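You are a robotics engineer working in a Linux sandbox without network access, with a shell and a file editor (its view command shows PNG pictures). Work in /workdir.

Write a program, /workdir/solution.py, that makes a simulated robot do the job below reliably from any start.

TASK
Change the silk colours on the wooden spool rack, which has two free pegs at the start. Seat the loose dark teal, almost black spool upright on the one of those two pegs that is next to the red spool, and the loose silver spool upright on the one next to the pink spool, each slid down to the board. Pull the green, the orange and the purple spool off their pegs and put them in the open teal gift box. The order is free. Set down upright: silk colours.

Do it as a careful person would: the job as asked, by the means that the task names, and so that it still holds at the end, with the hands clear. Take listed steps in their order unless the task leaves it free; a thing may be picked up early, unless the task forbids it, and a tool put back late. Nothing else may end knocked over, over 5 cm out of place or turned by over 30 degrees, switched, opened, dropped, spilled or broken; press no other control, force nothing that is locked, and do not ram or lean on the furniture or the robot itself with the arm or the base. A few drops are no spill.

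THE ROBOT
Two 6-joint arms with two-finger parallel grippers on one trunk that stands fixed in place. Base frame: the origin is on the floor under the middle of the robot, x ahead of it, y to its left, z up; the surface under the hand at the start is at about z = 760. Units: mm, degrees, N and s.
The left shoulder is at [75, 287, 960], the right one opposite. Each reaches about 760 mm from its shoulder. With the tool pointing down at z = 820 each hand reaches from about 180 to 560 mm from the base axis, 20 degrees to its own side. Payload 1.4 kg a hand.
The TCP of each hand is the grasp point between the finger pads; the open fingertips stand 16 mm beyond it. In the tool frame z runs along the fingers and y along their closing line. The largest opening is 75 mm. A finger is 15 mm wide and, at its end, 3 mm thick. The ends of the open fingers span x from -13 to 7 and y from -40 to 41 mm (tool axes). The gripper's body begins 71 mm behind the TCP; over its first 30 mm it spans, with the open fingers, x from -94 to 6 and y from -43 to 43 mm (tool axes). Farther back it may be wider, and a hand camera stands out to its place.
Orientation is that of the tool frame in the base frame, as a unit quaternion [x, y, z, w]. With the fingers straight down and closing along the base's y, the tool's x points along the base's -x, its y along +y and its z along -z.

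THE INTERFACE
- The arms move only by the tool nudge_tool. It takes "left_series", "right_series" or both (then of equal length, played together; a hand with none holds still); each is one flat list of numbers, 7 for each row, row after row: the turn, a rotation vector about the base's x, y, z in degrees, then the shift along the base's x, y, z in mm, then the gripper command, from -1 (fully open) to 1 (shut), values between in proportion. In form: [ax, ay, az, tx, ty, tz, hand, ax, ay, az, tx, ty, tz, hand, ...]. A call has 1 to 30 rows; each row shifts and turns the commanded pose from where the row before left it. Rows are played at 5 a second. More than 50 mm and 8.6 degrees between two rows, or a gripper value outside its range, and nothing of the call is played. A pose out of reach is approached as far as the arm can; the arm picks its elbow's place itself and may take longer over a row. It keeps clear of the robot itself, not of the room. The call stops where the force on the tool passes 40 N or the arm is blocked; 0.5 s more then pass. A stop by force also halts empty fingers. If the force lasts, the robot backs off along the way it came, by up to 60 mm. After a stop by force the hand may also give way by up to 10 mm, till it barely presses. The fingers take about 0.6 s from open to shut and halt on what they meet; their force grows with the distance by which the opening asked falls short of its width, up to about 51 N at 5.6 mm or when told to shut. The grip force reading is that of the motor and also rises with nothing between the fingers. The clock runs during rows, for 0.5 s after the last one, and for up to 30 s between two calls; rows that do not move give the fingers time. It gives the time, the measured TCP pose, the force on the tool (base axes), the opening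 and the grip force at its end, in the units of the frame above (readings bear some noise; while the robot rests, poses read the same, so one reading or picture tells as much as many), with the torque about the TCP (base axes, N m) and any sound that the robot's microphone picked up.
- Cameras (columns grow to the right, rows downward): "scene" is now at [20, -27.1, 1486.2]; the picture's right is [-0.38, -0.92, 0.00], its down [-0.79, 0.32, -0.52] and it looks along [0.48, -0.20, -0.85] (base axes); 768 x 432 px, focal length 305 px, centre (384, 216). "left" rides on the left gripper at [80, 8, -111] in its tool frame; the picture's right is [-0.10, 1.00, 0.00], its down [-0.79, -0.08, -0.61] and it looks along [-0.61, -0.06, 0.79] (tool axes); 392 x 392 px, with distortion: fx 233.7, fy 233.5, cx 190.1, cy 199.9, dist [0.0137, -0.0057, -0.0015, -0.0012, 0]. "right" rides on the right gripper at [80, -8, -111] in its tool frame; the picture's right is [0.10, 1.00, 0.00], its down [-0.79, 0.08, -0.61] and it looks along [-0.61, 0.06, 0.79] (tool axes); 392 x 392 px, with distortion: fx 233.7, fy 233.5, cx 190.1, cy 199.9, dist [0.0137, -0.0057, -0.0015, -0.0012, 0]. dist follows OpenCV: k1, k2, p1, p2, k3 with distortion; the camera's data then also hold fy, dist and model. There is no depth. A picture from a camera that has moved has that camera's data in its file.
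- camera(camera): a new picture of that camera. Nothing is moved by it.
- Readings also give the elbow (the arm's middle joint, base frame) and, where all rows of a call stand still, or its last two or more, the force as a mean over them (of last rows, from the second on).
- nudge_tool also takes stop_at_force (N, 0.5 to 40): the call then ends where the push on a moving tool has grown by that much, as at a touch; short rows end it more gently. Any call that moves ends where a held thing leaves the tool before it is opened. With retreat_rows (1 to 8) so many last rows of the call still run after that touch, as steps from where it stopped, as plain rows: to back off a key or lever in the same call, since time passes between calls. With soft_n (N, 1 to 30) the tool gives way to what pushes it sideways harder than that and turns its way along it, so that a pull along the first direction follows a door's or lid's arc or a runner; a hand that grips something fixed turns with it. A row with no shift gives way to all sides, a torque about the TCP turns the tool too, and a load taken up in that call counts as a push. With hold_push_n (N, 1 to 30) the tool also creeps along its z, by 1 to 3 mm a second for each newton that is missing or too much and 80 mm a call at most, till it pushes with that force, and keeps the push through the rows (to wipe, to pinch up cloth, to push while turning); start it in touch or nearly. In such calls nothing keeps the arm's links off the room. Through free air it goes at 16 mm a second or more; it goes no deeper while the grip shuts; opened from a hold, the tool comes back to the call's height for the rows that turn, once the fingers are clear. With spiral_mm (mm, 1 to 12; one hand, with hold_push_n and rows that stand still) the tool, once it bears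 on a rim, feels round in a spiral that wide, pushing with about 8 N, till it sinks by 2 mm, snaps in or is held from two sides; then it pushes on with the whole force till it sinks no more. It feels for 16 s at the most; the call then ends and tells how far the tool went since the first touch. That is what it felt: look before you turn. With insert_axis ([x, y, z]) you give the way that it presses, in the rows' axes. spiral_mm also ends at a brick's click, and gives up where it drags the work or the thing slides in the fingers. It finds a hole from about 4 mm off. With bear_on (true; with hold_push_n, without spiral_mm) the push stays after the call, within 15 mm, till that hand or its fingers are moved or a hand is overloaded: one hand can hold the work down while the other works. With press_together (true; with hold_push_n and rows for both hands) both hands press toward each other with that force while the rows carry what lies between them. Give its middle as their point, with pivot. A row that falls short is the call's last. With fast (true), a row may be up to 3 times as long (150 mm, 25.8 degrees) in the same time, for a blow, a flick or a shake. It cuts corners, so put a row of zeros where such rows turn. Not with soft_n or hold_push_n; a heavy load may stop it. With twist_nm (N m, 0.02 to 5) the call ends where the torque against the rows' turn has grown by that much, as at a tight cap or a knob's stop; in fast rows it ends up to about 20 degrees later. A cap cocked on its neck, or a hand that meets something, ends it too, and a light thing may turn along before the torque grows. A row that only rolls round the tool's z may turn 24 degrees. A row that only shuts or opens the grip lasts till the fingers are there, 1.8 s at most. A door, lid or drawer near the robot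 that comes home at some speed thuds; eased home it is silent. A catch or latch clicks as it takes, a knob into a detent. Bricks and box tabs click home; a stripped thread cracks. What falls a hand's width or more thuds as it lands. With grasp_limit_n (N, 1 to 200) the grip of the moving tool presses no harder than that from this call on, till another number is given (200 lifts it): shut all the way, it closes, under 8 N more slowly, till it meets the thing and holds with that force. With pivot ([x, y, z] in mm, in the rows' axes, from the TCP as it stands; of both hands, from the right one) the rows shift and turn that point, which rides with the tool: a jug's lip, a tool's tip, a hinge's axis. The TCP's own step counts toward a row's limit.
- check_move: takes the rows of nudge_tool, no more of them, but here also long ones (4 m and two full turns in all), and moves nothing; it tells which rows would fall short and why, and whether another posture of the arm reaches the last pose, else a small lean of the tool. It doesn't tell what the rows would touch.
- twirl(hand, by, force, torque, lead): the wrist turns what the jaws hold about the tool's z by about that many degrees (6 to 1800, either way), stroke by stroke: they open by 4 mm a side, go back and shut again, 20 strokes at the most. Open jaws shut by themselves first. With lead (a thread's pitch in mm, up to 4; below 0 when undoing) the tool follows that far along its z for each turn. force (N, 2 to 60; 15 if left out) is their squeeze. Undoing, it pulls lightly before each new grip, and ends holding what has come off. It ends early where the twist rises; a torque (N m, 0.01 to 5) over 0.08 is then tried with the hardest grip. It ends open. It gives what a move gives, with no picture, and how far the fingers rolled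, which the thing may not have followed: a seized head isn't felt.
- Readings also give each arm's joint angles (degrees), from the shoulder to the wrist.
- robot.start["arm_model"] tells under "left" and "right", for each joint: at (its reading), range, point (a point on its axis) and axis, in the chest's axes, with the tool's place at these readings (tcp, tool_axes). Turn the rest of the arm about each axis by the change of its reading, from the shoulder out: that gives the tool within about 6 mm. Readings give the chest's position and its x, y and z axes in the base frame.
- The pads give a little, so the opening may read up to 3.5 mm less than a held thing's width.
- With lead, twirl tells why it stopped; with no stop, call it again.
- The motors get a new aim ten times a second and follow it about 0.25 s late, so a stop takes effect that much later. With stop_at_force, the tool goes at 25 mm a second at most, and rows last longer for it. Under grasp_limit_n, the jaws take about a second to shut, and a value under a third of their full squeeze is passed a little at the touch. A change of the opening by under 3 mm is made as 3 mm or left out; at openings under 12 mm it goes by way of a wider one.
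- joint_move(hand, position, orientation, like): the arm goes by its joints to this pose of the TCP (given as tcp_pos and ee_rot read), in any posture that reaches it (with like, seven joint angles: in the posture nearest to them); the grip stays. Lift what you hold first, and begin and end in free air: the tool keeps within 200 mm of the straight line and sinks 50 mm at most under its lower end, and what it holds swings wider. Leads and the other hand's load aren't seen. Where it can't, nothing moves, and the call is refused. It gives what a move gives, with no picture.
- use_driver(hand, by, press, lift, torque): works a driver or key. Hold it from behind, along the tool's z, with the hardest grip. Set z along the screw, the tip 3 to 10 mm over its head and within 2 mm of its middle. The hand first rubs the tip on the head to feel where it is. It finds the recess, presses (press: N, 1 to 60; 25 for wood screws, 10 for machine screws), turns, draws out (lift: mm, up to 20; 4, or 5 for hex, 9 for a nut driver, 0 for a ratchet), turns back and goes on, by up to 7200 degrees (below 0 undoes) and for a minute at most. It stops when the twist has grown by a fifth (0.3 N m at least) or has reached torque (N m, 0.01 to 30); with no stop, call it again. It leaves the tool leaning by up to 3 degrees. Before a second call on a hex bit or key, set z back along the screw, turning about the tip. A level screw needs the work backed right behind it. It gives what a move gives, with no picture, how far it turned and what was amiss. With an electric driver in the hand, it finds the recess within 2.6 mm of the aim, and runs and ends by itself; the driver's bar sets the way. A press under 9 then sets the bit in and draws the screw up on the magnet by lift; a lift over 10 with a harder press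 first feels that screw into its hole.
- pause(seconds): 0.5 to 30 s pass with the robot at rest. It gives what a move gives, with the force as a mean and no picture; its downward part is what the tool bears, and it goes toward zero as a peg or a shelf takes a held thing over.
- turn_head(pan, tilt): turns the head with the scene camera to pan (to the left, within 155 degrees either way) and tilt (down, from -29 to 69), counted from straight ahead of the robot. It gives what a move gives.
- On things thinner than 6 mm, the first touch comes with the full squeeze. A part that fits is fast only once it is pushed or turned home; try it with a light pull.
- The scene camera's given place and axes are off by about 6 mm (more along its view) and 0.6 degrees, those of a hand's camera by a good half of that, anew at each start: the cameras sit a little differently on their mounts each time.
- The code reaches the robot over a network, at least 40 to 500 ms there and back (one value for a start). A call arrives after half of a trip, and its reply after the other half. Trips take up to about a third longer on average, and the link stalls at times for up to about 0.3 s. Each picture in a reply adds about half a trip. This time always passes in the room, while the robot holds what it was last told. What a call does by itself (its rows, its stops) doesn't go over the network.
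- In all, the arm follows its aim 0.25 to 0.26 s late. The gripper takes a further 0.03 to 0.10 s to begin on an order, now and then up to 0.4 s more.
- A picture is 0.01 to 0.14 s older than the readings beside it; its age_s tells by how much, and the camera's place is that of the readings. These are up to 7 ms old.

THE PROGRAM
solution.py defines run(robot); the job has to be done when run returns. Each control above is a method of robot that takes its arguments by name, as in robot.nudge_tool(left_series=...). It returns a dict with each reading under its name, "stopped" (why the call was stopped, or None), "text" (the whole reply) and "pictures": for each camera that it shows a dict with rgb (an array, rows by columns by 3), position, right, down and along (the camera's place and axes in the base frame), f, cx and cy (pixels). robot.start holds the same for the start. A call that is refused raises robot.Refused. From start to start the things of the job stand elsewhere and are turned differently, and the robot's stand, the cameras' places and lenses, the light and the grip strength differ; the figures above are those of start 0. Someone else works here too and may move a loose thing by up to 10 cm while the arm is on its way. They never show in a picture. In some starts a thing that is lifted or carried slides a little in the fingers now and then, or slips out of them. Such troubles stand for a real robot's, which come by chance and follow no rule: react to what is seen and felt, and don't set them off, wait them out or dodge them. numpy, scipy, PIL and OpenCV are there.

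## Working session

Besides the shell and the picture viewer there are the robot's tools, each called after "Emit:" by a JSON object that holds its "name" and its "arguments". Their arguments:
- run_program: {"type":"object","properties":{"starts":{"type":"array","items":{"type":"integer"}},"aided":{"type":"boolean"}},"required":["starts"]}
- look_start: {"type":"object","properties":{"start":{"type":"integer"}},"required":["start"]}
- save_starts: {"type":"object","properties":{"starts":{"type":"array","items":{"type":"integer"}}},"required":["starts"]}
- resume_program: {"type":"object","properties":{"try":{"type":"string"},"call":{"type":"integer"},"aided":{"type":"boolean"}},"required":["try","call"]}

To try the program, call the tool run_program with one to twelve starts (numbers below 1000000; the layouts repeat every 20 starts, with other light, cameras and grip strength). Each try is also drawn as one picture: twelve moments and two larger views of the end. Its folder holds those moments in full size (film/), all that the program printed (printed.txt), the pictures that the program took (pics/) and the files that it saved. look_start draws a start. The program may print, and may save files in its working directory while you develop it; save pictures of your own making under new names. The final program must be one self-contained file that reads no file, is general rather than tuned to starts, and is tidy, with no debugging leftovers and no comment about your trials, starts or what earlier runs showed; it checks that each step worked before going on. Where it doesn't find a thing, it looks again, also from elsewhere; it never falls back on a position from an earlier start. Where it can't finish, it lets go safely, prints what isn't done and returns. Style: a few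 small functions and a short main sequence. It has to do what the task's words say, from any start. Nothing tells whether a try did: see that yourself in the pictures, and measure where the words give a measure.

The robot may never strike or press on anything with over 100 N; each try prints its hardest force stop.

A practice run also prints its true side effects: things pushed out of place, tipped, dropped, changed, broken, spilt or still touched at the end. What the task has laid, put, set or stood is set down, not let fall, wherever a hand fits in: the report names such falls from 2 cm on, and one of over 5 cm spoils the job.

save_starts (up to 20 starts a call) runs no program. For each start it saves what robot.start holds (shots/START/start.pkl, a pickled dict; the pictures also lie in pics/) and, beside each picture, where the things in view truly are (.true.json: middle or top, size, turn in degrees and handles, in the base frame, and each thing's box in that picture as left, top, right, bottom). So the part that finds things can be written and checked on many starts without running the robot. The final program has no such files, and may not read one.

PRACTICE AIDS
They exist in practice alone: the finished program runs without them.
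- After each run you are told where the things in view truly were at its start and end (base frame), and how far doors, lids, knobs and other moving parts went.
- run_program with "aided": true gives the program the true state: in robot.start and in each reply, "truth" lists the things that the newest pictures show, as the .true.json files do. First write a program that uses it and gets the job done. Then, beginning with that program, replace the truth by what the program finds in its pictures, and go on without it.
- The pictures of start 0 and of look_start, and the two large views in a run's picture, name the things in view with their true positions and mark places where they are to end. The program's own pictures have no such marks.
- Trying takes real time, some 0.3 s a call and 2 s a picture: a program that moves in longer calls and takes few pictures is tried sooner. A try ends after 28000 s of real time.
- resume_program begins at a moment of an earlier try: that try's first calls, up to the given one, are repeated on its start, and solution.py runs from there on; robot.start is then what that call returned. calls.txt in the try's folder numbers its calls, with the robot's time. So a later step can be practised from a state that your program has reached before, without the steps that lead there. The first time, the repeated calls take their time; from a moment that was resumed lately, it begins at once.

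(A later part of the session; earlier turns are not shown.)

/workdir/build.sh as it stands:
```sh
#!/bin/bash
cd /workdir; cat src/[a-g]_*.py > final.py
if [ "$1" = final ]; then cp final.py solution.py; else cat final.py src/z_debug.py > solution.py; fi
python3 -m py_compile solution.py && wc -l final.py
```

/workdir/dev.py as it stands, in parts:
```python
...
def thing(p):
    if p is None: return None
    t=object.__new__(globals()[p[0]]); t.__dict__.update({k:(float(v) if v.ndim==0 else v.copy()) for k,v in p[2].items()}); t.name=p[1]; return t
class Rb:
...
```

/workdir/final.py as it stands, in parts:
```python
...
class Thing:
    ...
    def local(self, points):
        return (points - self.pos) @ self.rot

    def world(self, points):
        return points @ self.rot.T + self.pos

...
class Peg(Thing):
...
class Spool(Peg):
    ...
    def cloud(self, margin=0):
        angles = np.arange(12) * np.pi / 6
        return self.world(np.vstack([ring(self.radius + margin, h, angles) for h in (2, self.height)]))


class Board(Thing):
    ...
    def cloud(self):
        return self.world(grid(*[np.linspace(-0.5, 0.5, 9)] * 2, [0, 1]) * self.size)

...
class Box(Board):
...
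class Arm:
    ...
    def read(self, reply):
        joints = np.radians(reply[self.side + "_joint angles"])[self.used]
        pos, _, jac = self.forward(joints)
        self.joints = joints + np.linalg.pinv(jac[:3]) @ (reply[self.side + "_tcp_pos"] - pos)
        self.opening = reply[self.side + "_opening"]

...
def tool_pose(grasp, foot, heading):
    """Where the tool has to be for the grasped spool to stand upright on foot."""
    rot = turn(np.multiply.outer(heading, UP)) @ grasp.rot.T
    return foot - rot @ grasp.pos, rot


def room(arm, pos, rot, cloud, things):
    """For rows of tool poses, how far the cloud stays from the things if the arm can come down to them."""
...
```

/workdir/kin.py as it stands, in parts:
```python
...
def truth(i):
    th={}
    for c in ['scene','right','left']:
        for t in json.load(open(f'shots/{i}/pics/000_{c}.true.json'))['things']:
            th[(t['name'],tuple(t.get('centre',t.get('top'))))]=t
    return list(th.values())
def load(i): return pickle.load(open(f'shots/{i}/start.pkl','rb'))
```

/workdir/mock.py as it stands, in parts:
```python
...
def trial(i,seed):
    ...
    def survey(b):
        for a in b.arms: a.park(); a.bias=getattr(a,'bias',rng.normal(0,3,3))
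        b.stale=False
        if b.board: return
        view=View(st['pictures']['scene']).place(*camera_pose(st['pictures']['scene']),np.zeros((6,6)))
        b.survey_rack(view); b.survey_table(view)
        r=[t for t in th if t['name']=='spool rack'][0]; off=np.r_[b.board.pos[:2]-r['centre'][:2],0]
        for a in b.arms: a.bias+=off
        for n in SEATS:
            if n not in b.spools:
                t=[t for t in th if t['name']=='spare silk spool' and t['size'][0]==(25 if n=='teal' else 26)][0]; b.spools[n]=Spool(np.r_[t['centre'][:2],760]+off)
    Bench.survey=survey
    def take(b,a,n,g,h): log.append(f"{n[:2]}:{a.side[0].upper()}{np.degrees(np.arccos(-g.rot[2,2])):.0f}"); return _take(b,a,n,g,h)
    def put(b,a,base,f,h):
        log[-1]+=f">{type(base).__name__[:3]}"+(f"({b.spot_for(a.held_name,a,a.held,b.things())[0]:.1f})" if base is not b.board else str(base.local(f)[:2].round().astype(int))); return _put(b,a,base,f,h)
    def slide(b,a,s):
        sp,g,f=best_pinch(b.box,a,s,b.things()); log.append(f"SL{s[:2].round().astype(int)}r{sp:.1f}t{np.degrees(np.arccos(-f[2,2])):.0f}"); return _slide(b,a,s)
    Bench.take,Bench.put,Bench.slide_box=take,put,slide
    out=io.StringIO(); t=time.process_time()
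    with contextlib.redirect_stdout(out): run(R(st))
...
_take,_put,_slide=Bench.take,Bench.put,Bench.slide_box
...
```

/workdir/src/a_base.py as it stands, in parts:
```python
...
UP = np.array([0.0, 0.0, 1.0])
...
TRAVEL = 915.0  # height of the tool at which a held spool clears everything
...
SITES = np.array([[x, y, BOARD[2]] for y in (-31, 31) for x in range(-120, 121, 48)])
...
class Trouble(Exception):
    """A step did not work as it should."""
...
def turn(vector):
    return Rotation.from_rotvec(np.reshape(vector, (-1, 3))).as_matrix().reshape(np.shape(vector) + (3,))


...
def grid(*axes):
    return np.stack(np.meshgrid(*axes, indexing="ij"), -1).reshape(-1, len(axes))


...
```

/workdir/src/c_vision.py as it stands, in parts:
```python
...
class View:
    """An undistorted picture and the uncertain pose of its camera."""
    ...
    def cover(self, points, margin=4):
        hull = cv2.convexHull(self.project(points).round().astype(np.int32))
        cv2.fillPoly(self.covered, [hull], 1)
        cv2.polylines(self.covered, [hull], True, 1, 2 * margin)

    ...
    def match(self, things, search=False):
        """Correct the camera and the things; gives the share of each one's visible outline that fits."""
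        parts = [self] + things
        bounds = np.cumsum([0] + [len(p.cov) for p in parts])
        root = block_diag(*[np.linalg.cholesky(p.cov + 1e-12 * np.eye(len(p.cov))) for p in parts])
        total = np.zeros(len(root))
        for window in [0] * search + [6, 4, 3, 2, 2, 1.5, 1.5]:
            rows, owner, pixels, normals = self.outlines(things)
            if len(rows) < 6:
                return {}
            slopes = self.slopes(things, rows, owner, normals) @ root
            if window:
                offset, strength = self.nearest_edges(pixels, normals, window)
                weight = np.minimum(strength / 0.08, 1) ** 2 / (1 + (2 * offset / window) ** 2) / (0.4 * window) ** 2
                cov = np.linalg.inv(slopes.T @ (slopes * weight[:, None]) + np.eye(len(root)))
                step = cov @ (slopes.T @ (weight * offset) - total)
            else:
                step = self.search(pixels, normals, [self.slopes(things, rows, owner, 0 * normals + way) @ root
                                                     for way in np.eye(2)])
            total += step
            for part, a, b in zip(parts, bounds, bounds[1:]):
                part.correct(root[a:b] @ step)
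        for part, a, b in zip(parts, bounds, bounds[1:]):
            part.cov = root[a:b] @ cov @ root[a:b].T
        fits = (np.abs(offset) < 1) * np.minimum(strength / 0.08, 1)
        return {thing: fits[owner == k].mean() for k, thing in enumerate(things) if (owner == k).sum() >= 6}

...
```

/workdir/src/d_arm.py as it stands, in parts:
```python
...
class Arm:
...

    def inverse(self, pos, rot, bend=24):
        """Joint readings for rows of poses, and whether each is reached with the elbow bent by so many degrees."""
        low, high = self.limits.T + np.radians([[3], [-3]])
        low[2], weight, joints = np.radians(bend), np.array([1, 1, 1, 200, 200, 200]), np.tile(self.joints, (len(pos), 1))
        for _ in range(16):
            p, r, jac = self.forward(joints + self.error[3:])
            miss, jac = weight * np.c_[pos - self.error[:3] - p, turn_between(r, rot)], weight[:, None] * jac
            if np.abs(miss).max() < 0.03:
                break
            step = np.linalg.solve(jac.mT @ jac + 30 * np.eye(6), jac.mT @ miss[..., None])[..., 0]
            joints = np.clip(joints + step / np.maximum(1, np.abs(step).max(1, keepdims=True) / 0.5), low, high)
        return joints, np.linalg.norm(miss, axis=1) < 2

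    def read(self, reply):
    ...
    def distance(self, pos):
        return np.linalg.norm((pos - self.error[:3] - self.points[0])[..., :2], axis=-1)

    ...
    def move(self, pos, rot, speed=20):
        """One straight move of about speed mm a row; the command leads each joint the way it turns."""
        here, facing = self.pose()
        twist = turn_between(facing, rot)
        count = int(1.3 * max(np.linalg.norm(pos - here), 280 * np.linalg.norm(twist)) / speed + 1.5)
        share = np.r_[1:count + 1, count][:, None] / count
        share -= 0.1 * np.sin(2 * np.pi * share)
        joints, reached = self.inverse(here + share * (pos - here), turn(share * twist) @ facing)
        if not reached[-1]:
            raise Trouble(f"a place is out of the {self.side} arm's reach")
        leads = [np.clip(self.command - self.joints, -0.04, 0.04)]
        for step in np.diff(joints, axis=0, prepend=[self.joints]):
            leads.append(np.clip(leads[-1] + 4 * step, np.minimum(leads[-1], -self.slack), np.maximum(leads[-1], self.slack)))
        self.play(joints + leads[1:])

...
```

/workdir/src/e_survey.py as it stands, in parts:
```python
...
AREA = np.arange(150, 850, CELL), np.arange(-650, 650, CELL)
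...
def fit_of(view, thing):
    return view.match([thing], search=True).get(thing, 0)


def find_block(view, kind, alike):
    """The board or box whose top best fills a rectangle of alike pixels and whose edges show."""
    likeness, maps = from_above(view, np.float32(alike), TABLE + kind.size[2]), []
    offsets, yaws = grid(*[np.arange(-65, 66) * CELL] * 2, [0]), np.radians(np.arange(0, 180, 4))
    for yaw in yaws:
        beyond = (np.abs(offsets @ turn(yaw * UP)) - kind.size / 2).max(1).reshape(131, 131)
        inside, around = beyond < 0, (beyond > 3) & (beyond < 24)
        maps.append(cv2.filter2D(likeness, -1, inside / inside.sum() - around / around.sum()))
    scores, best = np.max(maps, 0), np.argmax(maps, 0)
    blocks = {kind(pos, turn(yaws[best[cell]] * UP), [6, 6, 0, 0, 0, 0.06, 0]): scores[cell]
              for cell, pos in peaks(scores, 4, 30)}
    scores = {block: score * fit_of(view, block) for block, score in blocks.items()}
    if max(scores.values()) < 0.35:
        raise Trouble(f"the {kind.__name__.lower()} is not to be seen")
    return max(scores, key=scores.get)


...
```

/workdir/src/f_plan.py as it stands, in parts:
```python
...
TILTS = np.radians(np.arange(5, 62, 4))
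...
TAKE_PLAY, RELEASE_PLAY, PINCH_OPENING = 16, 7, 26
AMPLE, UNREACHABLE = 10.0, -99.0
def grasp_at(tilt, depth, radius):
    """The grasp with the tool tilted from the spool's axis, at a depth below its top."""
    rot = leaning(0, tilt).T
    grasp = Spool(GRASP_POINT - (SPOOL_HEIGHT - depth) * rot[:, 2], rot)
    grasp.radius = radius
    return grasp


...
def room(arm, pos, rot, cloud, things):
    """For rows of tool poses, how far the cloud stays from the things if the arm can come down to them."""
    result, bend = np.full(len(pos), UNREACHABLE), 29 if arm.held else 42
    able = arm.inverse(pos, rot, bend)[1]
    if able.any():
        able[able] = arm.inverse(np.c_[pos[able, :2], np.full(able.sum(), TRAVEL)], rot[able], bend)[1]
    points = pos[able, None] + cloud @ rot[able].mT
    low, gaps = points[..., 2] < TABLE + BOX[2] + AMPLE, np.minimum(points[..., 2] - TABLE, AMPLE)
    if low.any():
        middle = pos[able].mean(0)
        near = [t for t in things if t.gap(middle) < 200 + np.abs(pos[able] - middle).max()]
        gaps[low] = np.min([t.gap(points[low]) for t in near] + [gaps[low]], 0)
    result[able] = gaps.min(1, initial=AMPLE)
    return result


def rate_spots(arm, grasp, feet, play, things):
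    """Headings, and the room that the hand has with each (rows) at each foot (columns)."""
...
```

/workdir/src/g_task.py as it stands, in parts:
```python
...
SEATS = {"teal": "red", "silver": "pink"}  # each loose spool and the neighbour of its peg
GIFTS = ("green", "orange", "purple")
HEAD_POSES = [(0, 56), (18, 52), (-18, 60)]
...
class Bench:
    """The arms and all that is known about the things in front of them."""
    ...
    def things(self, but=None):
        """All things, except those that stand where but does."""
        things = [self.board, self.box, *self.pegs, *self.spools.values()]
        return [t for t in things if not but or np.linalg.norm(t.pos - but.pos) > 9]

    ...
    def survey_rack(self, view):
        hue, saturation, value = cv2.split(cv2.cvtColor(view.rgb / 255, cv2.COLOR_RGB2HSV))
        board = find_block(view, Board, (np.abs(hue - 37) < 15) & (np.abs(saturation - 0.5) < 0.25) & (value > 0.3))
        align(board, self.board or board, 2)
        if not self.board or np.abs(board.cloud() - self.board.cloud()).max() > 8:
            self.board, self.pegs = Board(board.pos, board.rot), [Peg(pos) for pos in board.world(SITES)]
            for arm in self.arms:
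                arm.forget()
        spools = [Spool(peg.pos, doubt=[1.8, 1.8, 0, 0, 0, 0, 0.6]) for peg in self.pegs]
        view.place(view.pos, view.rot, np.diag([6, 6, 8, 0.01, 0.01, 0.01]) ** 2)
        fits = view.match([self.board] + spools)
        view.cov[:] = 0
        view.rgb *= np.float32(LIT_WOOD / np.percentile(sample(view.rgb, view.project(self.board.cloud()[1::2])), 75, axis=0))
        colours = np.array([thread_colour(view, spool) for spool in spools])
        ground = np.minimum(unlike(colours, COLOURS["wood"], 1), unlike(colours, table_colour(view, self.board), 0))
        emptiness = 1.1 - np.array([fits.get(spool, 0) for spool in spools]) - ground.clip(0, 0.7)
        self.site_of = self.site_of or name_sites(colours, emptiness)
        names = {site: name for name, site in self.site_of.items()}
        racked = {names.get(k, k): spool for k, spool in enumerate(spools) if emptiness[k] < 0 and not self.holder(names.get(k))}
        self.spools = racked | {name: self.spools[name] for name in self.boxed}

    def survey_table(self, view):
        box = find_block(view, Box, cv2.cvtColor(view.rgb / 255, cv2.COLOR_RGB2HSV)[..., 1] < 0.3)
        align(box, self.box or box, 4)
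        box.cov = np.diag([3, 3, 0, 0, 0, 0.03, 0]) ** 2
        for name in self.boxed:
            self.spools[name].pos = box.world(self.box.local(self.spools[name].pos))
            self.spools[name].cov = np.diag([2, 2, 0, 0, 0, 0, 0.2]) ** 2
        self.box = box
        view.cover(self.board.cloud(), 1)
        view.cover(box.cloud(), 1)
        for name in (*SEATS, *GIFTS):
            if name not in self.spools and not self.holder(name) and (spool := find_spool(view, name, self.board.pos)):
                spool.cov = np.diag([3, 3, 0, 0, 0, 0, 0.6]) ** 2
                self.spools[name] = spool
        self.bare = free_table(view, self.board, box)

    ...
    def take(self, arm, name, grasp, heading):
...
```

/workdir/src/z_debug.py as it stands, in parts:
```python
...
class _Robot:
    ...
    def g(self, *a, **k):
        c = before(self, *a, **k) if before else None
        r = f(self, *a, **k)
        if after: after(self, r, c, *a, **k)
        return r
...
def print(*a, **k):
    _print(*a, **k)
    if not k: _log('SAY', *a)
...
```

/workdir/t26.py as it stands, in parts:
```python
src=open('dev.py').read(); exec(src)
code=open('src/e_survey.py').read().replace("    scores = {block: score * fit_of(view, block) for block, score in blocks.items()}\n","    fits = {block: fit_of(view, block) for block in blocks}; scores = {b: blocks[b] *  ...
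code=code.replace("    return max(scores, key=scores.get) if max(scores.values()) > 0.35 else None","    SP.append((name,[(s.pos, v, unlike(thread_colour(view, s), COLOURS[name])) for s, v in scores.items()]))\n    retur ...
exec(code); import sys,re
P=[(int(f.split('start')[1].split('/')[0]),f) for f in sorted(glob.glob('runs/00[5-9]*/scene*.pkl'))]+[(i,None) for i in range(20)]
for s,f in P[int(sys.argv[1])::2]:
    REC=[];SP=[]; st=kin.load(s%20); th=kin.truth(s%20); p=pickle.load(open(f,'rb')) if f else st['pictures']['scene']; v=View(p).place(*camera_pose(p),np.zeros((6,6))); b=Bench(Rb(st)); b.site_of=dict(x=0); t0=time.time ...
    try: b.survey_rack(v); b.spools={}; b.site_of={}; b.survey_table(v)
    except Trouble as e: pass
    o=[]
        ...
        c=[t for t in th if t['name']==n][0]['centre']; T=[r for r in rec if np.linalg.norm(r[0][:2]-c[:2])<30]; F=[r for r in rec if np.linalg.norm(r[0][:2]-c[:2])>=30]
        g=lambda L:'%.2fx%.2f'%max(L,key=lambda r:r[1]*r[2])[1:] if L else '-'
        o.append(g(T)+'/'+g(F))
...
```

```bash
cd /workdir && python3 - <<'E'
def sub(f,a,b):
    s=open(f).read(); assert s.count(a)==1,(f,a,s.count(a)); open(f,'w').write(s.replace(a,b))
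f='src/e_survey.py'
sub(f,'''def find_block(view, kind, alike):
    """The board or box whose top best fills a rectangle of alike pixels and whose edges show."""''','''def spools_on(board):
    return [Spool(pos, doubt=[1.8, 1.8, 0, 0, 0, 0, 0.6]) for pos in board.world(SITES)]


def find_block(view, kind, alike):
    """The board or box whose top best fills a rectangle of alike pixels and whose edges (and spools) show."""''')
sub(f,'''    scores = {block: score * fit_of(view, block) for block, score in blocks.items()}
    if max(scores.values()) < 0.35:
        raise Trouble(f"the {kind.__name__.lower()} is not to be seen")
    return max(scores, key=scores.get)
''','''    fits = {block: fit_of(view, block) for block in blocks}
    if kind is Board:
        fits = {board: np.sqrt(fit * np.mean([0, *view.match(spools_on(board)).values()])) for board, fit in fits.items()}
    block = max(blocks, key=lambda b: blocks[b] * fits[b] ** 2)
    if fits[block] < 0.56:
        raise Trouble(f"the {kind.__name__.lower()} is not to be seen")
    return block
''')
sub(f,"> 0.35 else None","> 0.6 else None")
f='src/g_task.py'
sub(f,"        spools = [Spool(peg.pos, doubt=[1.8, 1.8, 0, 0, 0, 0, 0.6]) for peg in self.pegs]\n","        spools = spools_on(self.board)\n")
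sub(f,"""        view.cover(self.board.cloud(), 1)
        view.cover(box.cloud(), 1)
""","""        for thing in (self.board, box, *self.spools.values()):
            view.cover(thing.cloud(), 1)
""")
s=open('t26.py').read()
s=s.replace('''.replace("    scores = {block: score * fit_of(view, block) for block, score in blocks.items()}\\n","    fits = {block: fit_of(view, block) for block in blocks}; scores = {b: blocks[b] * fits[b] for b in blocks}; REC.append([(b.pos, blocks[b], fits[b]) for b in blocks])\\n").replace("< 0.35:\\n        raise","< 0:\\n        raise")''','''.replace("    if fits[block] < 0.56:","    REC.append([(b.pos, blocks[b], fits[b]) for b in blocks])\\n    if 0:")''').replace("> 0.35 else None","> 0.6 else None").replace("runs/00[5-9]*","runs/00[7-9]*").replace("+[(i,None) for i in range(20)]","").replace("b.site_of=dict(x=0); ","").replace("b.spools={}; b.site_of={}; ","").replace("b.survey_rack(v);","b.site_of=dict(x=0); b.survey_rack(v);").replace("r[1]*r[2]","r[1]*r[2]**2")
open('t26.py','w').write(s)
s=open('mock.py').read(); i=s.index("        view=View(st"); j=s.index("    Bench.survey=survey")
s=s[:i]+'''        r=[t for t in th if t['name']=='spool rack'][0]; off=np.r_[rng.normal(0,8,2),0]; P=lambda t:np.r_[t['centre'][:2],760]+off
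        b.board=Board(P(r),turn(np.radians(r['yaw'])*UP)); b.pegs=[Peg(p) for p in b.board.world(SITES)]
        x=[t for t in th if t['name']=='gift box'][0]; b.box=Box(P(x),turn(np.radians(x['yaw'])*UP))
        b.site_of=dict(red=0,teal=1,silver=3,pink=4,green=6,orange=7,purple=8); nm={v:k for k,v in b.site_of.items()}
        b.spools={nm.get(k,k):Spool(p.pos) for k,p in enumerate(b.pegs) if k not in(1,3)}
        for s in b.spools.values(): s.radius=13.5
        for a in b.arms: a.bias+=off
        for n in SEATS:
            t=[t for t in th if t['name']=='spare silk spool' and t['size'][0]==(25 if n=='teal' else 26)][0]; b.spools[n]=Spool(P(t))
        b.bare=np.float32((b.board.local(grid(*AREA,[760]))[:,1]+205).clip(0)).reshape(len(AREA[0]),-1)
'''+s[j:]
open('mock.py','w').write(s)
E
./build.sh; export OMP_NUM_THREADS=1 OPENBLAS_NUM_THREADS=1; (python3 t26.py 0 > /tmp/a.txt 2>&1 &  python3 t26.py 1 > /tmp/b.txt 2>&1; wait); cat /tmp/a.txt /tmp/b.txt | sort -n | sed 's/0\././g' | cut -c1-75;  time (python3 mock.py 12 7 3 2 0 1 > /tmp/a.txt 2>&1 &  python3 mock.py 10 9 19 4 5 6 > /tmp/b.txt 2>&1; wait); cat /tmp/a.txt /tmp/b.txt
```

```text
1008 final.py
0 221 .60x.77/.50x.29 .91x.97/.39x.38 t-/-.38,1.27 s-/.23,.32 g-.33,1.21 o-
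0 4 .67x.76/.50x.30 .91x.97/.45x.40 t.88,.09/-.44,1.35 s.84,.19/.25,.29 g-.
0 410 .64x.76/.50x.29 .65x.96/.39x.39 t-/-.42,1.34 s-/.26,.28 g-.18,.77 o-.
1 106 .62x.72/.38x.33 .62x.83/.37x.36 t-.44,1.09/-.32,1.37 s-/.36,.29 g-.07
1 120 .62x.73/.38x.36 .66x.83/.35x.53 t-/-.36,1.33 s-/.38,.26 g-.03,.77 o-.
1 132 .62x.71/.38x.33 .60x.84/.39x.37 t-/-.16,1.10 s-/.37,.26 g-.08,.76 o-.
1 4 .67x.69/.38x.34 .65x.79/.37x.52 t.77,.17/-.00,1.39 s.82,.16/.40,.24 g.2
3 107 .64x.81/.50x.27 .93x.97/.42x.36 t-/.02,1.33 s.94,.09/.35,.32 g.26,1.0
3 209 .58x.82/.50x.28 .94x.96/.43x.38 t-/-.33,1.38 s-/.24,.33 g-.09,.13 o-.
3 4 .65x.82/.36x.33 .88x.96/.36x.44 t.87,.14/-.28,1.27 s.89,.10/.20,.37 g.2
3 73 .65x.80/.36x.33 .93x.96/.42x.47 t-/.04,1.33 s.87,.13/.43,.28 g-.10,.79
7 132 .55x.88/.55x.32 .70x.93/.38x.50 t-/-.06,1.36 s-/.48,.19 g-.47,1.44 o-
7 182 .51x.90/.55x.33 .71x.92/.38x.41 t-/-.30,1.51 s-/.48,.17 g-.09,.77 o-.
7 233 .53x.87/.55x.27 .74x.94/.41x.52 t-/-.26,1.36 s-/.45,.21 g-.22,.84 o-.
7 4 .60x.86/.56x.30 .72x.93/.41x.40 t.68,.29/-.05,1.36 s.79,.10/.45,.23 g-.
12 148 .49x.78/.52x.38 .73x.97/.39x.48 t-/-.21,1.55 s-/.49,.28 g-.25,1.09 o
12 152 .49x.78/.51x.38 .74x.97/.39x.34 t-/-.08,1.45 s-/.24,.32 g-.25,1.07 o
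12 154 .49x.78/.52x.38 .75x.97/.51x.29 t-/-.20,1.54 s-/.54,.28 g-.30,1.10 o
12 4 .56x.74/.52x.38 .79x.96/.50x.31 t.90,.14/-.21,1.52 s.89,.07/.26,.34 g.
13 137 .56x.75/.49x.29 .66x.95/.38x.37 t-/-.20,1.34 s-/.42,.59 g-.14,.80 o-
13 14 .63x.75/.49x.30 .57x.95/.40x.37 t.88,.06/-.05,1.38 s.86,.08/.42,.23 g
13 24 .63x.74/.49x.28 .63x.94/.37x.38 t.85,.09/-.21,1.20 s.85,.09/.37,.25 g
13 4 .63x.75/.49x.28 .65x.95/.37x.37 t.84,.11/-.02,1.37 s.85,.09/.43,.23 g.
16 120 .63x.85/.50x.33 .58x.99/.36x.52 t-/-.24,1.10 s-/.36,.30 g.11,.73 o-.
16 131 .63x.85/.51x.33 .57x.99/.35x.52 t-/-.08,1.01 s-/.39,.31 g.11,.73 o-.
16 250 .61x.86/.50x.31 .53x.99/.35x.31 t-/-.33,1.33 s-/.46,.34 g.21,.72 o-.
16 4 .69x.81/.50x.33 .75x1.00/.40x.36 t.84,.19/-.18,1.07 s.88,.09/.34,.36 g
12 te:R37>Peg(6.8) si:R17>Peg(10.0) SL[-70  60]r6.2t69 or:R41>Boa[-120 -130] or:L49>Box(3.0) pu:L61>Box(2.5) SL[ 56 -48]r10.0t65 SL[-55  45]r10.0t65 gr:R61>Boa[ -90 -110] gr:L53>Box(2.5) SL[ 55 -45]r10.0t65 | the green spool is out of reach; the green spool is out of reach; the green spool is out of reach; the green spool is out of reach; OK;  114
7 te:R33>Peg(10.0) si:R13>Peg(10.0) gr:R57>Boa[-150 -130] gr:L49>Box(3.0) or:L61>Box(2.5) pu:L61>Box(2.5) | OK;  40
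3 te:L37>Peg(7.3) si:R13>Peg(10.0) SL[-25   0]r10.0t53 gr:L53>Box(3.0) or:L53>Box(2.5) pu:L53>Box(2.5) | OK;  33
2 te:R21>Peg(10.0) si:R13>Peg(10.0) gr:L49>Box(3.0) or:L53>Box(2.5) pu:L53>Box(2.5) | OK;  32
0 te:R13>Peg(10.0) si:R13>Peg(10.0) gr:L49>Box(3.0) or:L49>Box(2.5) pu:L49>Box(2.5) | OK;  46
1 te:L25>Peg(8.3)>Peg(6.0) si:R13>Peg(10.0) gr:L41>Box(6.1) or:L37>Box(3.2) pu:L37>Box(3.9) | a place is out of the left arm's reach; OK;  73
10 te:R37>Peg(9.5) si:R13>Peg(10.0) SL[-50  20]r10.0t61 gr:R57>Boa[-150 -130] gr:L49>Box(3.0) or:R33>Boa[-120 -130] or:L53>Box(2.5) pu:R25>Boa[ -90 -130] pu:L53>Box(2.5) SL[ 33 -13]r10.0t57 | OK;  77
9 te:R41>Peg(10.0) si:R17>Peg(10.0) gr:R61>Boa[ -90 -130] gr:L41>Box(3.0) or:R41>Boa[-120 -130] or:L45>Box(2.5) pu:R33>Boa[ -90 -130] pu:L45>Box(2.5) | OK;  72
19 te:R25>Peg(10.0) si:R13>Peg(9.6) SL[-40  15]r10.0t57 gr:L53>Box(3.0) or:L53>Box(2.5) pu:L53>Box(2.5) SL[23 -9]r10.0t53 | OK;  32
4 te:L37>Peg(7.1) si:R13>Peg(10.0) gr:L53>Box(3.0) or:L53>Box(2.5) pu:L49>Box(2.5) | OK;  39
5 te:R17>Peg(10.0) si:R13>Peg(10.0) gr:L49>Box(3.6) or:L49>Box(3.1) pu:L49>Box(3.8) | OK;  64
6 te:R25>Peg(10.0) si:R13>Peg(10.0) gr:L53>Box(3.0) or:L49>Box(3.0) pu:L49>Box(2.5) | OK;  54
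real	5m43.114s
user	11m7.734s
sys	0m10.054s
```

```bash
cd /workdir && python3 - <<'E'
def sub(f,a,b):
    s=open(f).read(); assert s.count(a)==1,(f,a,s.count(a)); open(f,'w').write(s.replace(a,b))
f='src/d_arm.py'
sub(f,'''    def inverse(self, pos, rot, bend=24):
        """Joint readings for rows of poses, and whether each is reached with the elbow bent by so many degrees."""
        low, high = self.limits.T + np.radians([[3], [-3]])
        low[2], weight, joints = np.radians(bend), np.array([1, 1, 1, 200, 200, 200]), np.tile(self.joints, (len(pos), 1))
''','''    def inverse(self, pos, rot):
        """Joint readings for rows of poses, and the degrees that each leaves to the limits (below 0: not reached)."""
        low, high = self.limits.T + np.radians([[3], [-3]])
        low[2] = np.radians(23)  # the elbow stays bent
        weight, joints = np.array([1, 1, 1, 200, 200, 200]), np.tile(self.joints, (len(pos), 1))
''')
sub(f,"        return joints, np.linalg.norm(miss, axis=1) < 2\n","        spare = np.degrees(np.minimum(joints - low, high - joints).min(1))\n        return joints, np.where(np.linalg.norm(miss, axis=1) < 2, spare, -1)\n")
sub(f,"        joints, reached = self.inverse(","        joints, spare = self.inverse(")
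sub(f,"        if not reached[-1]:","        if spare[-1] < 0:")
f='src/f_plan.py'
sub(f,'''how far the cloud stays from the things if the arm can come down to them."""
    result, bend = np.full(len(pos), UNREACHABLE), 29 if arm.held else 42
    able = arm.inverse(pos, rot, bend)[1]
    if able.any():
        able[able] = arm.inverse(np.c_[pos[able, :2], np.full(able.sum(), TRAVEL)], rot[able], bend)[1]
''','''how far the cloud stays from the things, and the arm from its limits on the way down."""
    result, spare = np.full(len(pos), UNREACHABLE), arm.inverse(pos * [1, 1, 0] + TRAVEL * UP, rot)[1]
    if (able := spare > 0).any():
        spare[able] = np.minimum(spare[able], arm.inverse(pos[able], rot[able])[1])
    able = spare > 0
''')
sub(f,"    result[able] = gaps.min(1, initial=AMPLE)\n","    result[able] = np.minimum(gaps.min(1, initial=AMPLE), spare[able] / 3 - 3)\n")
E
./build.sh; cat > t27.py <<'E'
exec(open('dev.py').read())
import sys
np.set_printoptions(precision=0)
for i in map(int,sys.argv[1:]):
    st=kin.load(i); th=kin.truth(i); b=Bench(Rb(st)); r=[t for t in th if t['name']=='spool rack'][0]
    board=Board(np.r_[r['centre'][:2],760],turn(np.radians(r['yaw'])*UP)); pegs=[Peg(p) for p in board.world(SITES)]; sp=[Spool(p.pos) for p in pegs]
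    for s in sp: s.radius=13.5
    for a in b.arms:
      print(i,a.side,a.distance(sp[6].pos).round(),np.degrees(a.limits).ravel())
      for t in TILTS[7:]:
        rr=rate_spots(a,grasp_at(t,10,13.5),sp[6].pos[None],TAKE_PLAY,[board]+sp[:6]+sp[7:])[1][:,0]
        if rr.max()>-99: print('  ',round(np.degrees(t)),' '.join('   .' if x==-99 else f'{x:4.0f}' for x in rr))
E
python3 t27.py 7 12
```

```text
1010 final.py
7 left 703.0 [-148.  173.  -88.  118.    2.  175.  -88.   88.    2.  178. -118.  118.]
   61    .    .    .    .    2    3    1    .    .    .    .
7 right 617.0 [-148.  173.  -88.  118.    2.  175.  -88.   88.    2.  178. -118.  118.]
   37    .    .    .    .    .   -3    .    .    .    .    .
   41    .    .    .    1    4    2    4    1    .    .    .
   45    .    .    0    1    1   -7    1   -5    0    .    .
   49    .    .   -0   -0    0   -7   -5   -5    3    .    .
   53    .    1   -1   -2   -7   -7   -7   -6   -3    1    .
   57    .    4   -1   -2   -7   -8   -7   -7   -3    3    .
   61    .    5   -3   -3   -6  -10   -7   -8   -3    1    .
12 left 715.0 [-148.  173.  -88.  118.    2.  175.  -88.   88.    2.  178. -118.  118.]
   61    .    .    .    .    .   -1    .    .    .    .    .
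12 right 663.0 [-148.  173.  -88.  118.    2.  175.  -88.   88.    2.  178. -118.  118.]
   49    .    .    .    .   -3   -6   -6    .    .    .    .
   53    .    .    .   -1   -9   -5  -10   -3    .    .    .
   57    .    .   -2   -2   -9   -5  -10   -4   -1    .    .
   61    .    .   -3   -3   -8   -7  -10   -5    0    .    .
```

```bash
cd /workdir && sed -i 's/^GIFTS = ("green", "orange", "purple")/GIFTS = ("purple", "orange", "green")/' src/g_task.py && ./build.sh && python3 - <<'E'
s=open('mock.py').read()
s=s.replace("""    def take(b,a,n,g,h): log.append(f"{n[:2]}:{a.side[0].upper()}{np.degrees(np.arccos(-g.rot[2,2])):.0f}"); return _take(b,a,n,g,h)""","""    def take(b,a,n,g,h):
        p,r=tool_pose(g,b.spools[n].pos,h); c=b.board.local(p+r@a.mount[0]); rm=room(a,p[None],r[None],a.cloud(2*g.radius+TAKE_PLAY),b.things(b.spools[n]))[0]
        log.append(f"{n[:2]}:{a.side[0].upper()}{np.degrees(np.arccos(-g.rot[2,2])):.0f}({rm:.0f})"+("BACK" if c[1]>50 and c[2]<75 else "")); return _take(b,a,n,g,h)""")
open('mock.py','w').write(s)
E
export OMP_NUM_THREADS=1 OPENBLAS_NUM_THREADS=1; time (python3 mock.py 12 7 32 1 > /tmp/a.txt 2>&1 &  python3 mock.py 10 9 19 52 > /tmp/b.txt 2>&1; wait); cat /tmp/a.txt /tmp/b.txt
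```

```text
1010 final.py
12 te:R41(9)>Peg(4.6) si:R21(10)>Peg(6.4) SL[-70  60]r5.1t69 pu:L61(5)>Box(3.0) or:R45(6)>Boa[ -90 -130] or:L57(10)>Box(2.5) gr:R57(4)>Boa[-120 -130] gr:L57(10)>Box(2.5) SL[ 56 -48]r5.4t65 | OK;  79
7 te:R33(7)>Peg(9.5) si:R17(8)>Peg(6.4) pu:L61(6)>Box(3.0) or:L61(5)>Box(2.5) gr:L61(2)>Box(2.5) | OK;  38
12 te:R41(9)>Peg(3.7) si:R21(10)>Peg(5.9) SL[-70  60]r5.3t69 pu:L61(5)>Box(3.0) or:L61(4)>Box(0.7) gr:R57(4)>Boa[-120 -130] gr:L49(10)>Box(3.0) SL[ 56 -48]r5.3t65 | OK;  56
1 te:L29(8)>Peg(6.1) si:R13(8)>Peg(6.1) pu:L41(7)>Box(6.2) or:L41(8)>Box(3.3) gr:L41(7)>Box(5.2) | OK;  80
10 te:R41(9)>Peg(7.4) si:R17(9)>Peg(6.5) SL[-50  20]r5.4t61 pu:L61(6)>Box(3.0) or:L61(4)>Box(2.5) gr:L61(2)>Box(2.5) SL[ 33 -13]r5.5t57 | OK;  43
9 te:R41(7)>Peg(9.2) si:R21(9)>Peg(6.5) pu:L61(4)>Box(3.0) or:L61(3)>Box(2.5) gr:R61(4)>Boa[ -60 -130] gr:L41(10)>Box(2.0) | OK;  63
19 te:R25(10)>Peg(5.8) si:R17(9)>Peg(7.1) SL[-40  15]r6.2t61 pu:L49(6)>Box(3.0) or:L57(8)>Box(1.9) gr:L49(3)>Box(2.5) SL[23 -9]r6.5t57 | OK;  40
12 te:R41(9)>Peg(4.1) si:R21(10)>Peg(6.6) SL[-75  55]r4.3t69 pu:L61(5)>Box(3.0) or:L61(3)>Box(2.5) gr:R57(4)>Boa[ -90 -130] gr:L49(10)>Box(3.0) SL[ 60 -44]r6.2t69 | OK;  58
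real	4m17.745s
user	7m29.570s
sys	0m7.463s
```

Emit:
{"name": "run_program", "arguments": {"starts": [21,23,27,32,36,29], "aided": true}}

```text
start 21: the program ran to its end; ended at 18 s after 7 calls; force stops 0; side effects: none; picture: runs/009_start21/film.png
truly, at the start (base frame, mm): spare silk spool middle [482.0, 89.0, 788.0], turned -95.0 degrees; second front peg top [494.0, -13.0, 774.0], turned -135.0 degrees; spare silk spool middle [349.0, -62.0, 788.0], turned 18.0 degrees; fourth front peg top [426.0, -81.0, 774.0], turned -135.0 degrees; silk thread spool middle [505.0, -91.0, 802.0], turned -119.0 degrees; gift box middle [520.0, 171.0, 796.0], turned -46.0 degrees; silk thread spool middle [573.0, -24.0, 802.0], turned 147.0 degrees; silk thread spool middle [535.0, -58.0, 802.0], turned -166.0 degrees; silk thread spool middle [358.0, -147.0, 802.0], turned 100.0 degrees; silk thread spool middle [392.0, -118.0, 802.0], turned 53.0 degrees; silk thread spool middle [402.0, -193.0, 802.0], turned 22.0 degrees; silk thread spool middle [435.0, -161.0, 802.0], turned -25.0 degrees; silk thread spool middle [470.0, -124.0, 802.0], turned -72.0 degrees; silk thread spool middle [462.0, -48.0, 802.0], turned -41.0 degrees; spool rack middle [465.0, -86.0, 791.0], turned -135.0 degrees; silk thread spool middle [529.0, 19.0, 802.0], turned -135.0 degrees
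truly, at the end (base frame, mm): spare silk spool middle [482.0, 89.0, 788.0], turned -95.0 degrees; second front peg top [494.0, -13.0, 774.0], turned -135.0 degrees; spare silk spool middle [349.0, -62.0, 788.0], turned 18.0 degrees; fourth front peg top [426.0, -81.0, 774.0], turned -135.0 degrees; silk thread spool middle [505.0, -91.0, 802.0], turned -119.0 degrees; gift box middle [520.0, 171.0, 796.0], turned -46.0 degrees; silk thread spool middle [573.0, -24.0, 802.0], turned 147.0 degrees; silk thread spool middle [535.0, -58.0, 802.0], turned -166.0 degrees; silk thread spool middle [462.0, -48.0, 802.0], turned -41.0 degrees; silk thread spool middle [392.0, -118.0, 802.0], turned 53.0 degrees; silk thread spool middle [358.0, -147.0, 802.0], turned 100.0 degrees; silk thread spool middle [470.0, -124.0, 802.0], turned -72.0 degrees; silk thread spool middle [529.0, 19.0, 802.0], turned -135.0 degrees; spool rack middle [465.0, -86.0, 791.0], turned -135.0 degrees; silk thread spool middle [435.0, -161.0, 802.0], turned -25.0 degrees; silk thread spool middle [402.0, -193.0, 802.0], turned 22.0 degrees
truly, parts that move: glue gun switch slides from 0 (shut) to 8 (open) mm: 0 at the start, 0 to 0 on the way, 0 at the end
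CRASH :
                  ~~~~^~~~~~~~
TypeError: can't multiply sequence by non-int of type 'numpy.bool'

start 23: the program ran to its end; ended at 20 s after 7 calls; force stops 0; side effects: none; picture: runs/009_start23/film.png
truly, at the start (base frame, mm): spare silk spool middle [570.0, 117.0, 788.0], turned 120.0 degrees; second front peg top [564.0, -13.0, 774.0], turned -135.0 degrees; spare silk spool middle [453.0, -35.0, 788.0], turned -134.0 degrees; fourth front peg top [497.0, -81.0, 774.0], turned -135.0 degrees; silk thread spool middle [575.0, -91.0, 802.0], turned -119.0 degrees; gift box middle [707.0, 84.0, 796.0], turned -125.0 degrees; silk thread spool middle [644.0, -24.0, 802.0], turned 147.0 degrees; silk thread spool middle [606.0, -58.0, 802.0], turned -166.0 degrees; silk thread spool middle [428.0, -147.0, 802.0], turned 100.0 degrees; silk thread spool middle [462.0, -118.0, 802.0], turned 53.0 degrees; silk thread spool middle [473.0, -193.0, 802.0], turned 22.0 degrees; silk thread spool middle [505.0, -161.0, 802.0], turned -25.0 degrees; silk thread spool middle [533.0, -48.0, 802.0], turned -41.0 degrees; silk thread spool middle [541.0, -124.0, 802.0], turned -72.0 degrees; spool rack middle [535.0, -86.0, 791.0], turned -135.0 degrees; silk thread spool middle [600.0, 19.0, 802.0], turned -135.0 degrees
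truly, at the end (base frame, mm): spare silk spool middle [570.0, 117.0, 788.0], turned 120.0 degrees; second front peg top [564.0, -13.0, 774.0], turned -135.0 degrees; spare silk spool middle [453.0, -35.0, 788.0], turned -134.0 degrees; fourth front peg top [497.0, -81.0, 774.0], turned -135.0 degrees; silk thread spool middle [575.0, -91.0, 802.0], turned -119.0 degrees; gift box middle [707.0, 84.0, 796.0], turned -125.0 degrees; silk thread spool middle [644.0, -24.0, 802.0], turned 147.0 degrees; silk thread spool middle [606.0, -58.0, 802.0], turned -166.0 degrees; silk thread spool middle [533.0, -48.0, 802.0], turned -41.0 degrees; silk thread spool middle [462.0, -118.0, 802.0], turned 53.0 degrees; silk thread spool middle [541.0, -124.0, 802.0], turned -72.0 degrees; silk thread spool middle [428.0, -147.0, 802.0], turned 100.0 degrees; silk thread spool middle [600.0, 19.0, 802.0], turned -135.0 degrees; spool rack middle [535.0, -86.0, 791.0], turned -135.0 degrees; silk thread spool middle [505.0, -161.0, 802.0], turned -25.0 degrees; silk thread spool middle [473.0, -193.0, 802.0], turned 22.0 degrees
CRASH :
                  ~~~~^~~~~~~~
TypeError: can't multiply sequence by non-int of type 'numpy.bool'

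start 27: the program ran to its end; ended at 19 s after 7 calls; force stops 0; side effects: none; picture: runs/009_start27/film.png
truly, at the start (base frame, mm): spare silk spool middle [497.0, 57.0, 788.0], turned -129.0 degrees; second front peg top [564.0, -84.0, 774.0], turned -135.0 degrees; spare silk spool middle [438.0, -110.0, 788.0], turned -18.0 degrees; fourth front peg top [497.0, -152.0, 774.0], turned -135.0 degrees; silk thread spool middle [575.0, -162.0, 802.0], turned -119.0 degrees; gift box middle [681.0, 93.0, 796.0], turned 162.0 degrees; silk thread spool middle [644.0, -94.0, 802.0], turned 147.0 degrees; silk thread spool middle [606.0, -129.0, 802.0], turned -166.0 degrees; silk thread spool middle [428.0, -218.0, 802.0], turned 100.0 degrees; silk thread spool middle [462.0, -189.0, 802.0], turned 53.0 degrees; silk thread spool middle [473.0, -264.0, 802.0], turned 22.0 degrees; silk thread spool middle [505.0, -231.0, 802.0], turned -25.0 degrees; silk thread spool middle [533.0, -118.0, 802.0], turned -41.0 degrees; silk thread spool middle [541.0, -194.0, 802.0], turned -72.0 degrees; spool rack middle [535.0, -157.0, 791.0], turned -135.0 degrees; silk thread spool middle [600.0, -52.0, 802.0], turned -135.0 degrees
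truly, at the end (base frame, mm): spare silk spool middle [497.0, 57.0, 788.0], turned -129.0 degrees; second front peg top [564.0, -84.0, 774.0], turned -135.0 degrees; spare silk spool middle [438.0, -110.0, 788.0], turned -18.0 degrees; fourth front peg top [497.0, -152.0, 774.0], turned -135.0 degrees; silk thread spool middle [575.0, -162.0, 802.0], turned -119.0 degrees; silk thread spool middle [644.0, -94.0, 802.0], turned 147.0 degrees; silk thread spool middle [606.0, -129.0, 802.0], turned -166.0 degrees; silk thread spool middle [533.0, -118.0, 802.0], turned -41.0 degrees; silk thread spool middle [462.0, -189.0, 802.0], turned 53.0 degrees; silk thread spool middle [428.0, -218.0, 802.0], turned 100.0 degrees; silk thread spool middle [541.0, -194.0, 802.0], turned -72.0 degrees; silk thread spool middle [505.0, -231.0, 802.0], turned -25.0 degrees; spool rack middle [535.0, -157.0, 791.0], turned -135.0 degrees; silk thread spool middle [600.0, -52.0, 802.0], turned -135.0 degrees; silk thread spool middle [473.0, -264.0, 802.0], turned 22.0 degrees; oval stone middle [292.0, -564.0, 765.0], turned -128.0 degrees
truly, parts that move: glue gun trigger turns from 0 (shut) to 22 (open) degrees: -0 at the start, -0 to -0 on the way, -0 at the end
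CRASH :
                  ~~~~^~~~~~~~
TypeError: can't multiply sequence by non-int of type 'numpy.bool'

start 32: the program ran to its end; ended at 21 s after 7 calls; force stops 0; side effects: none; picture: runs/009_start32/film.png
truly, at the start (base frame, mm): spare silk spool middle [532.0, 64.0, 788.0], turned 7.0 degrees; second front peg top [600.0, -49.0, 774.0], turned -135.0 degrees; spare silk spool middle [419.0, -112.0, 788.0], turned 149.0 degrees; fourth front peg top [532.0, -117.0, 774.0], turned -135.0 degrees; silk thread spool middle [611.0, -127.0, 802.0], turned -119.0 degrees; gift box middle [742.0, 27.0, 796.0], turned -40.0 degrees; silk thread spool middle [679.0, -59.0, 802.0], turned 147.0 degrees; silk thread spool middle [641.0, -93.0, 802.0], turned -166.0 degrees; silk thread spool middle [464.0, -183.0, 802.0], turned 100.0 degrees; silk thread spool middle [498.0, -153.0, 802.0], turned 53.0 degrees; silk thread spool middle [508.0, -228.0, 802.0], turned 22.0 degrees; silk thread spool middle [541.0, -196.0, 802.0], turned -25.0 degrees; glue cap middle [543.0, -262.0, 779.0], turned 49.0 degrees; silk thread spool middle [576.0, -159.0, 802.0], turned -72.0 degrees; silk thread spool middle [568.0, -83.0, 802.0], turned -41.0 degrees; spool rack middle [571.0, -122.0, 791.0], turned -135.0 degrees
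truly, at the end (base frame, mm): spare silk spool middle [532.0, 64.0, 788.0], turned 7.0 degrees; second front peg top [600.0, -49.0, 774.0], turned -135.0 degrees; spare silk spool middle [419.0, -112.0, 788.0], turned 149.0 degrees; fourth front peg top [532.0, -117.0, 774.0], turned -135.0 degrees; silk thread spool middle [611.0, -127.0, 802.0], turned -119.0 degrees; gift box middle [742.0, 27.0, 796.0], turned -40.0 degrees; silk thread spool middle [679.0, -59.0, 802.0], turned 147.0 degrees; silk thread spool middle [641.0, -93.0, 802.0], turned -166.0 degrees; silk thread spool middle [568.0, -83.0, 802.0], turned -41.0 degrees; silk thread spool middle [498.0, -153.0, 802.0], turned 53.0 degrees; silk thread spool middle [635.0, -16.0, 802.0], turned -135.0 degrees; silk thread spool middle [464.0, -183.0, 802.0], turned 100.0 degrees; silk thread spool middle [576.0, -159.0, 802.0], turned -72.0 degrees; spool rack middle [571.0, -122.0, 791.0], turned -135.0 degrees; silk thread spool middle [541.0, -196.0, 802.0], turned -25.0 degrees; silk thread spool middle [508.0, -228.0, 802.0], turned 22.0 degrees
CRASH :
                  ~~~~^~~~~~~~
TypeError: can't multiply sequence by non-int of type 'numpy.bool'

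start 36: the program ran to its end; ended at 20 s after 7 calls; force stops 0; side effects: none; picture: runs/009_start36/film.png
truly, at the start (base frame, mm): spare silk spool middle [515.0, 46.0, 788.0], turned 63.0 degrees; second front peg top [529.0, -49.0, 774.0], turned -135.0 degrees; spare silk spool middle [355.0, -58.0, 788.0], turned -60.0 degrees; fourth front peg top [461.0, -117.0, 774.0], turned -135.0 degrees; silk thread spool middle [540.0, -127.0, 802.0], turned -119.0 degrees; gift box middle [638.0, 141.0, 796.0], turned 9.0 degrees; silk thread spool middle [609.0, -59.0, 802.0], turned 147.0 degrees; silk thread spool middle [571.0, -93.0, 802.0], turned -166.0 degrees; silk thread spool middle [393.0, -183.0, 802.0], turned 100.0 degrees; silk thread spool middle [427.0, -153.0, 802.0], turned 53.0 degrees; silk thread spool middle [437.0, -228.0, 802.0], turned 22.0 degrees; silk thread spool middle [470.0, -196.0, 802.0], turned -25.0 degrees; silk thread spool middle [506.0, -159.0, 802.0], turned -72.0 degrees; silk thread spool middle [498.0, -83.0, 802.0], turned -41.0 degrees; glue cap middle [473.0, -262.0, 779.0], turned 49.0 degrees; spool rack middle [500.0, -122.0, 791.0], turned -135.0 degrees
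truly, at the end (base frame, mm): spare silk spool middle [515.0, 46.0, 788.0], turned 63.0 degrees; second front peg top [529.0, -49.0, 774.0], turned -135.0 degrees; spare silk spool middle [355.0, -58.0, 788.0], turned -60.0 degrees; fourth front peg top [461.0, -117.0, 774.0], turned -135.0 degrees; silk thread spool middle [540.0, -127.0, 802.0], turned -119.0 degrees; silk thread spool middle [609.0, -59.0, 802.0], turned 147.0 degrees; silk thread spool middle [571.0, -93.0, 802.0], turned -166.0 degrees; silk thread spool middle [498.0, -83.0, 802.0], turned -41.0 degrees; silk thread spool middle [427.0, -153.0, 802.0], turned 53.0 degrees; silk thread spool middle [393.0, -183.0, 802.0], turned 100.0 degrees; silk thread spool middle [506.0, -159.0, 802.0], turned -72.0 degrees; silk thread spool middle [470.0, -196.0, 802.0], turned -25.0 degrees; spool rack middle [500.0, -122.0, 791.0], turned -135.0 degrees; silk thread spool middle [564.0, -16.0, 802.0], turned -135.0 degrees; silk thread spool middle [437.0, -228.0, 802.0], turned 22.0 degrees; oval stone middle [257.0, -529.0, 765.0], turned -128.0 degrees
CRASH :
                  ~~~~^~~~~~~~
TypeError: can't multiply sequence by non-int of type 'numpy.bool'

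start 29: the program ran to its end; ended at 21 s after 7 calls; force stops 0; side effects: none; picture: runs/009_start29/film.png
truly, at the start (base frame, mm): spare silk spool middle [579.0, 18.0, 788.0], turned 140.0 degrees; second front peg top [600.0, -49.0, 774.0], turned -135.0 degrees; spare silk spool middle [458.0, -60.0, 788.0], turned 7.0 degrees; fourth front peg top [532.0, -117.0, 774.0], turned -135.0 degrees; silk thread spool middle [611.0, -127.0, 802.0], turned -119.0 degrees; gift box middle [655.0, 144.0, 796.0], turned -63.0 degrees; silk thread spool middle [679.0, -59.0, 802.0], turned 147.0 degrees; silk thread spool middle [641.0, -93.0, 802.0], turned -166.0 degrees; silk thread spool middle [464.0, -183.0, 802.0], turned 100.0 degrees; silk thread spool middle [498.0, -153.0, 802.0], turned 53.0 degrees; silk thread spool middle [508.0, -228.0, 802.0], turned 22.0 degrees; silk thread spool middle [541.0, -196.0, 802.0], turned -25.0 degrees; silk thread spool middle [568.0, -83.0, 802.0], turned -41.0 degrees; silk thread spool middle [576.0, -159.0, 802.0], turned -72.0 degrees; spool rack middle [571.0, -122.0, 791.0], turned -135.0 degrees; silk thread spool middle [635.0, -16.0, 802.0], turned -135.0 degrees
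truly, at the end (base frame, mm): spare silk spool middle [579.0, 18.0, 788.0], turned 140.0 degrees; second front peg top [600.0, -49.0, 774.0], turned -135.0 degrees; spare silk spool middle [458.0, -60.0, 788.0], turned 7.0 degrees; fourth front peg top [532.0, -117.0, 774.0], turned -135.0 degrees; silk thread spool middle [611.0, -127.0, 802.0], turned -119.0 degrees; gift box middle [655.0, 144.0, 796.0], turned -63.0 degrees; silk thread spool middle [679.0, -59.0, 802.0], turned 147.0 degrees; silk thread spool middle [641.0, -93.0, 802.0], turned -166.0 degrees; silk thread spool middle [568.0, -83.0, 802.0], turned -41.0 degrees; silk thread spool middle [498.0, -153.0, 802.0], turned 53.0 degrees; silk thread spool middle [464.0, -183.0, 802.0], turned 100.0 degrees; silk thread spool middle [635.0, -16.0, 802.0], turned -135.0 degrees; silk thread spool middle [576.0, -159.0, 802.0], turned -72.0 degrees; spool rack middle [571.0, -122.0, 791.0], turned -135.0 degrees; silk thread spool middle [541.0, -196.0, 802.0], turned -25.0 degrees; silk thread spool middle [508.0, -228.0, 802.0], turned 22.0 degrees
CRASH :
                  ~~~~^~~~~~~~
TypeError: can't multiply sequence by non-int of type 'numpy.bool'
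```

```bash
cd /workdir && sed -i 's/for window in \[0\] \* search + /for window in [0] * int(search) + /' src/c_vision.py && ./build.sh && export OMP_NUM_THREADS=1 OPENBLAS_NUM_THREADS=1; time (python3 t20.py 1 3 7 > /tmp/a.txt 2>&1 &  python3 t20.py 12 13 16 > /tmp/b.txt 2>&1; wait); cat /tmp/a.txt /tmp/b.txt | cut -c1-200
```

```text
1010 final.py
1 r teal 13.1 err [ 0.91 -0.28  0.67] +- [0.3  0.14 0.33] slide [0.6 0.6 0.6 0.6 0.6] minfit 0.0
1 r silver 13.4 err [ 2.21 -0.08 -1.7 ] +- [0.32 0.14 0.19] slide [-1.3 -1.3 -1.3 -1.3 -1.3 -1.3 -1.3] minfit 0.83
  first looks [(6, 0.94)] min median later 0.81
3 l teal 12.1 err [-1.53  0.07  0.53] +- [1.14 0.57 0.34] slide [-2.9 -3.  -3.  -3.1 -4.5 -4.7 -4.7 -4.7 -4.7 -4.5 -4.5 -4.5 -4.5 -4.5] minfit 0.0
3 r silver 13.4 err [-1.78  0.14  1.64] +- [0.16 0.18 0.14] slide [0.4 0.4 0.5 0.8] minfit 0.85
  first looks [(7, 1.0), (110, 0.93), (151, 0.96)] min median later 0.88
7 r teal 12.7 err [-0.58 -0.08  0.12] +- [0.48 0.24 0.28] slide [0.4 0.4 0.4 0.4 0.4] minfit 0.0
7 r silver 13.3 err [-1.86  0.01  1.  ] +- [0.37 0.32 0.58] slide [ 0.3  0.3 -3.  -3.7 -3.6 -3.7 -3.6 -3.7] minfit 0.0
7 r green 13.7 err [-30.59 -19.07  -0.4 ] +- [0.79 9.22 2.6 ] slide [9.2 9.3 9.3] minfit 0.0
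  first looks [(6, 0.94), (174, 0.96)] min median later 0.0
12 r teal 12.7 err [ 0.37 -0.61 -0.14] +- [0.3  0.38 0.23] slide [0.4 0.3 0.3 0.3 0.3] minfit 0.0
12 r silver 13.3 err [-0.38 -0.16  0.33] +- [0.23 0.33 0.22] slide [ 0.  -0.   0.3 -0.  -0.  -0. ] minfit 0.0
  first looks [(6, 0.93)] min median later 0.88
13 r teal 12.5 err [-2.07  0.09  0.54] +- [0.28 0.28 0.1 ] slide [-0.1 -0.1 -0.1 -0.1 -0.1] minfit 0.0
13 r silver 13.5 err [-0.49  0.43  0.03] +- [0.27 0.32 0.06] slide [-0.1 -0.1] minfit 0.92
  first looks [(6, 0.9), (16, 0.86), (26, 0.9)] min median later 0.92
16 r teal 12.7 err [ 0.25 -0.27  0.24] +- [0.34 0.17 0.31] slide [0.1 0.1 0.1 0.1 0.1] minfit 0.0
16 r silver 13.4 err [0.41 0.08 0.31] +- [0.28 0.16 0.48] slide [-0.  -0.1 -0.  -0.   0.   0.2  0.2] minfit 0.0
16 l green 13.4 err [0.44 1.47 0.27] +- [0.4  0.71 0.73] slide [-0.4 -0.4 -0.4 -0.4 -0.4 -0.4] minfit 0.0
  first looks [(6, 0.96), (165, 0.97)] min median later 0.69
real	0m27.882s
user	0m49.164s
sys	0m3.533s
```

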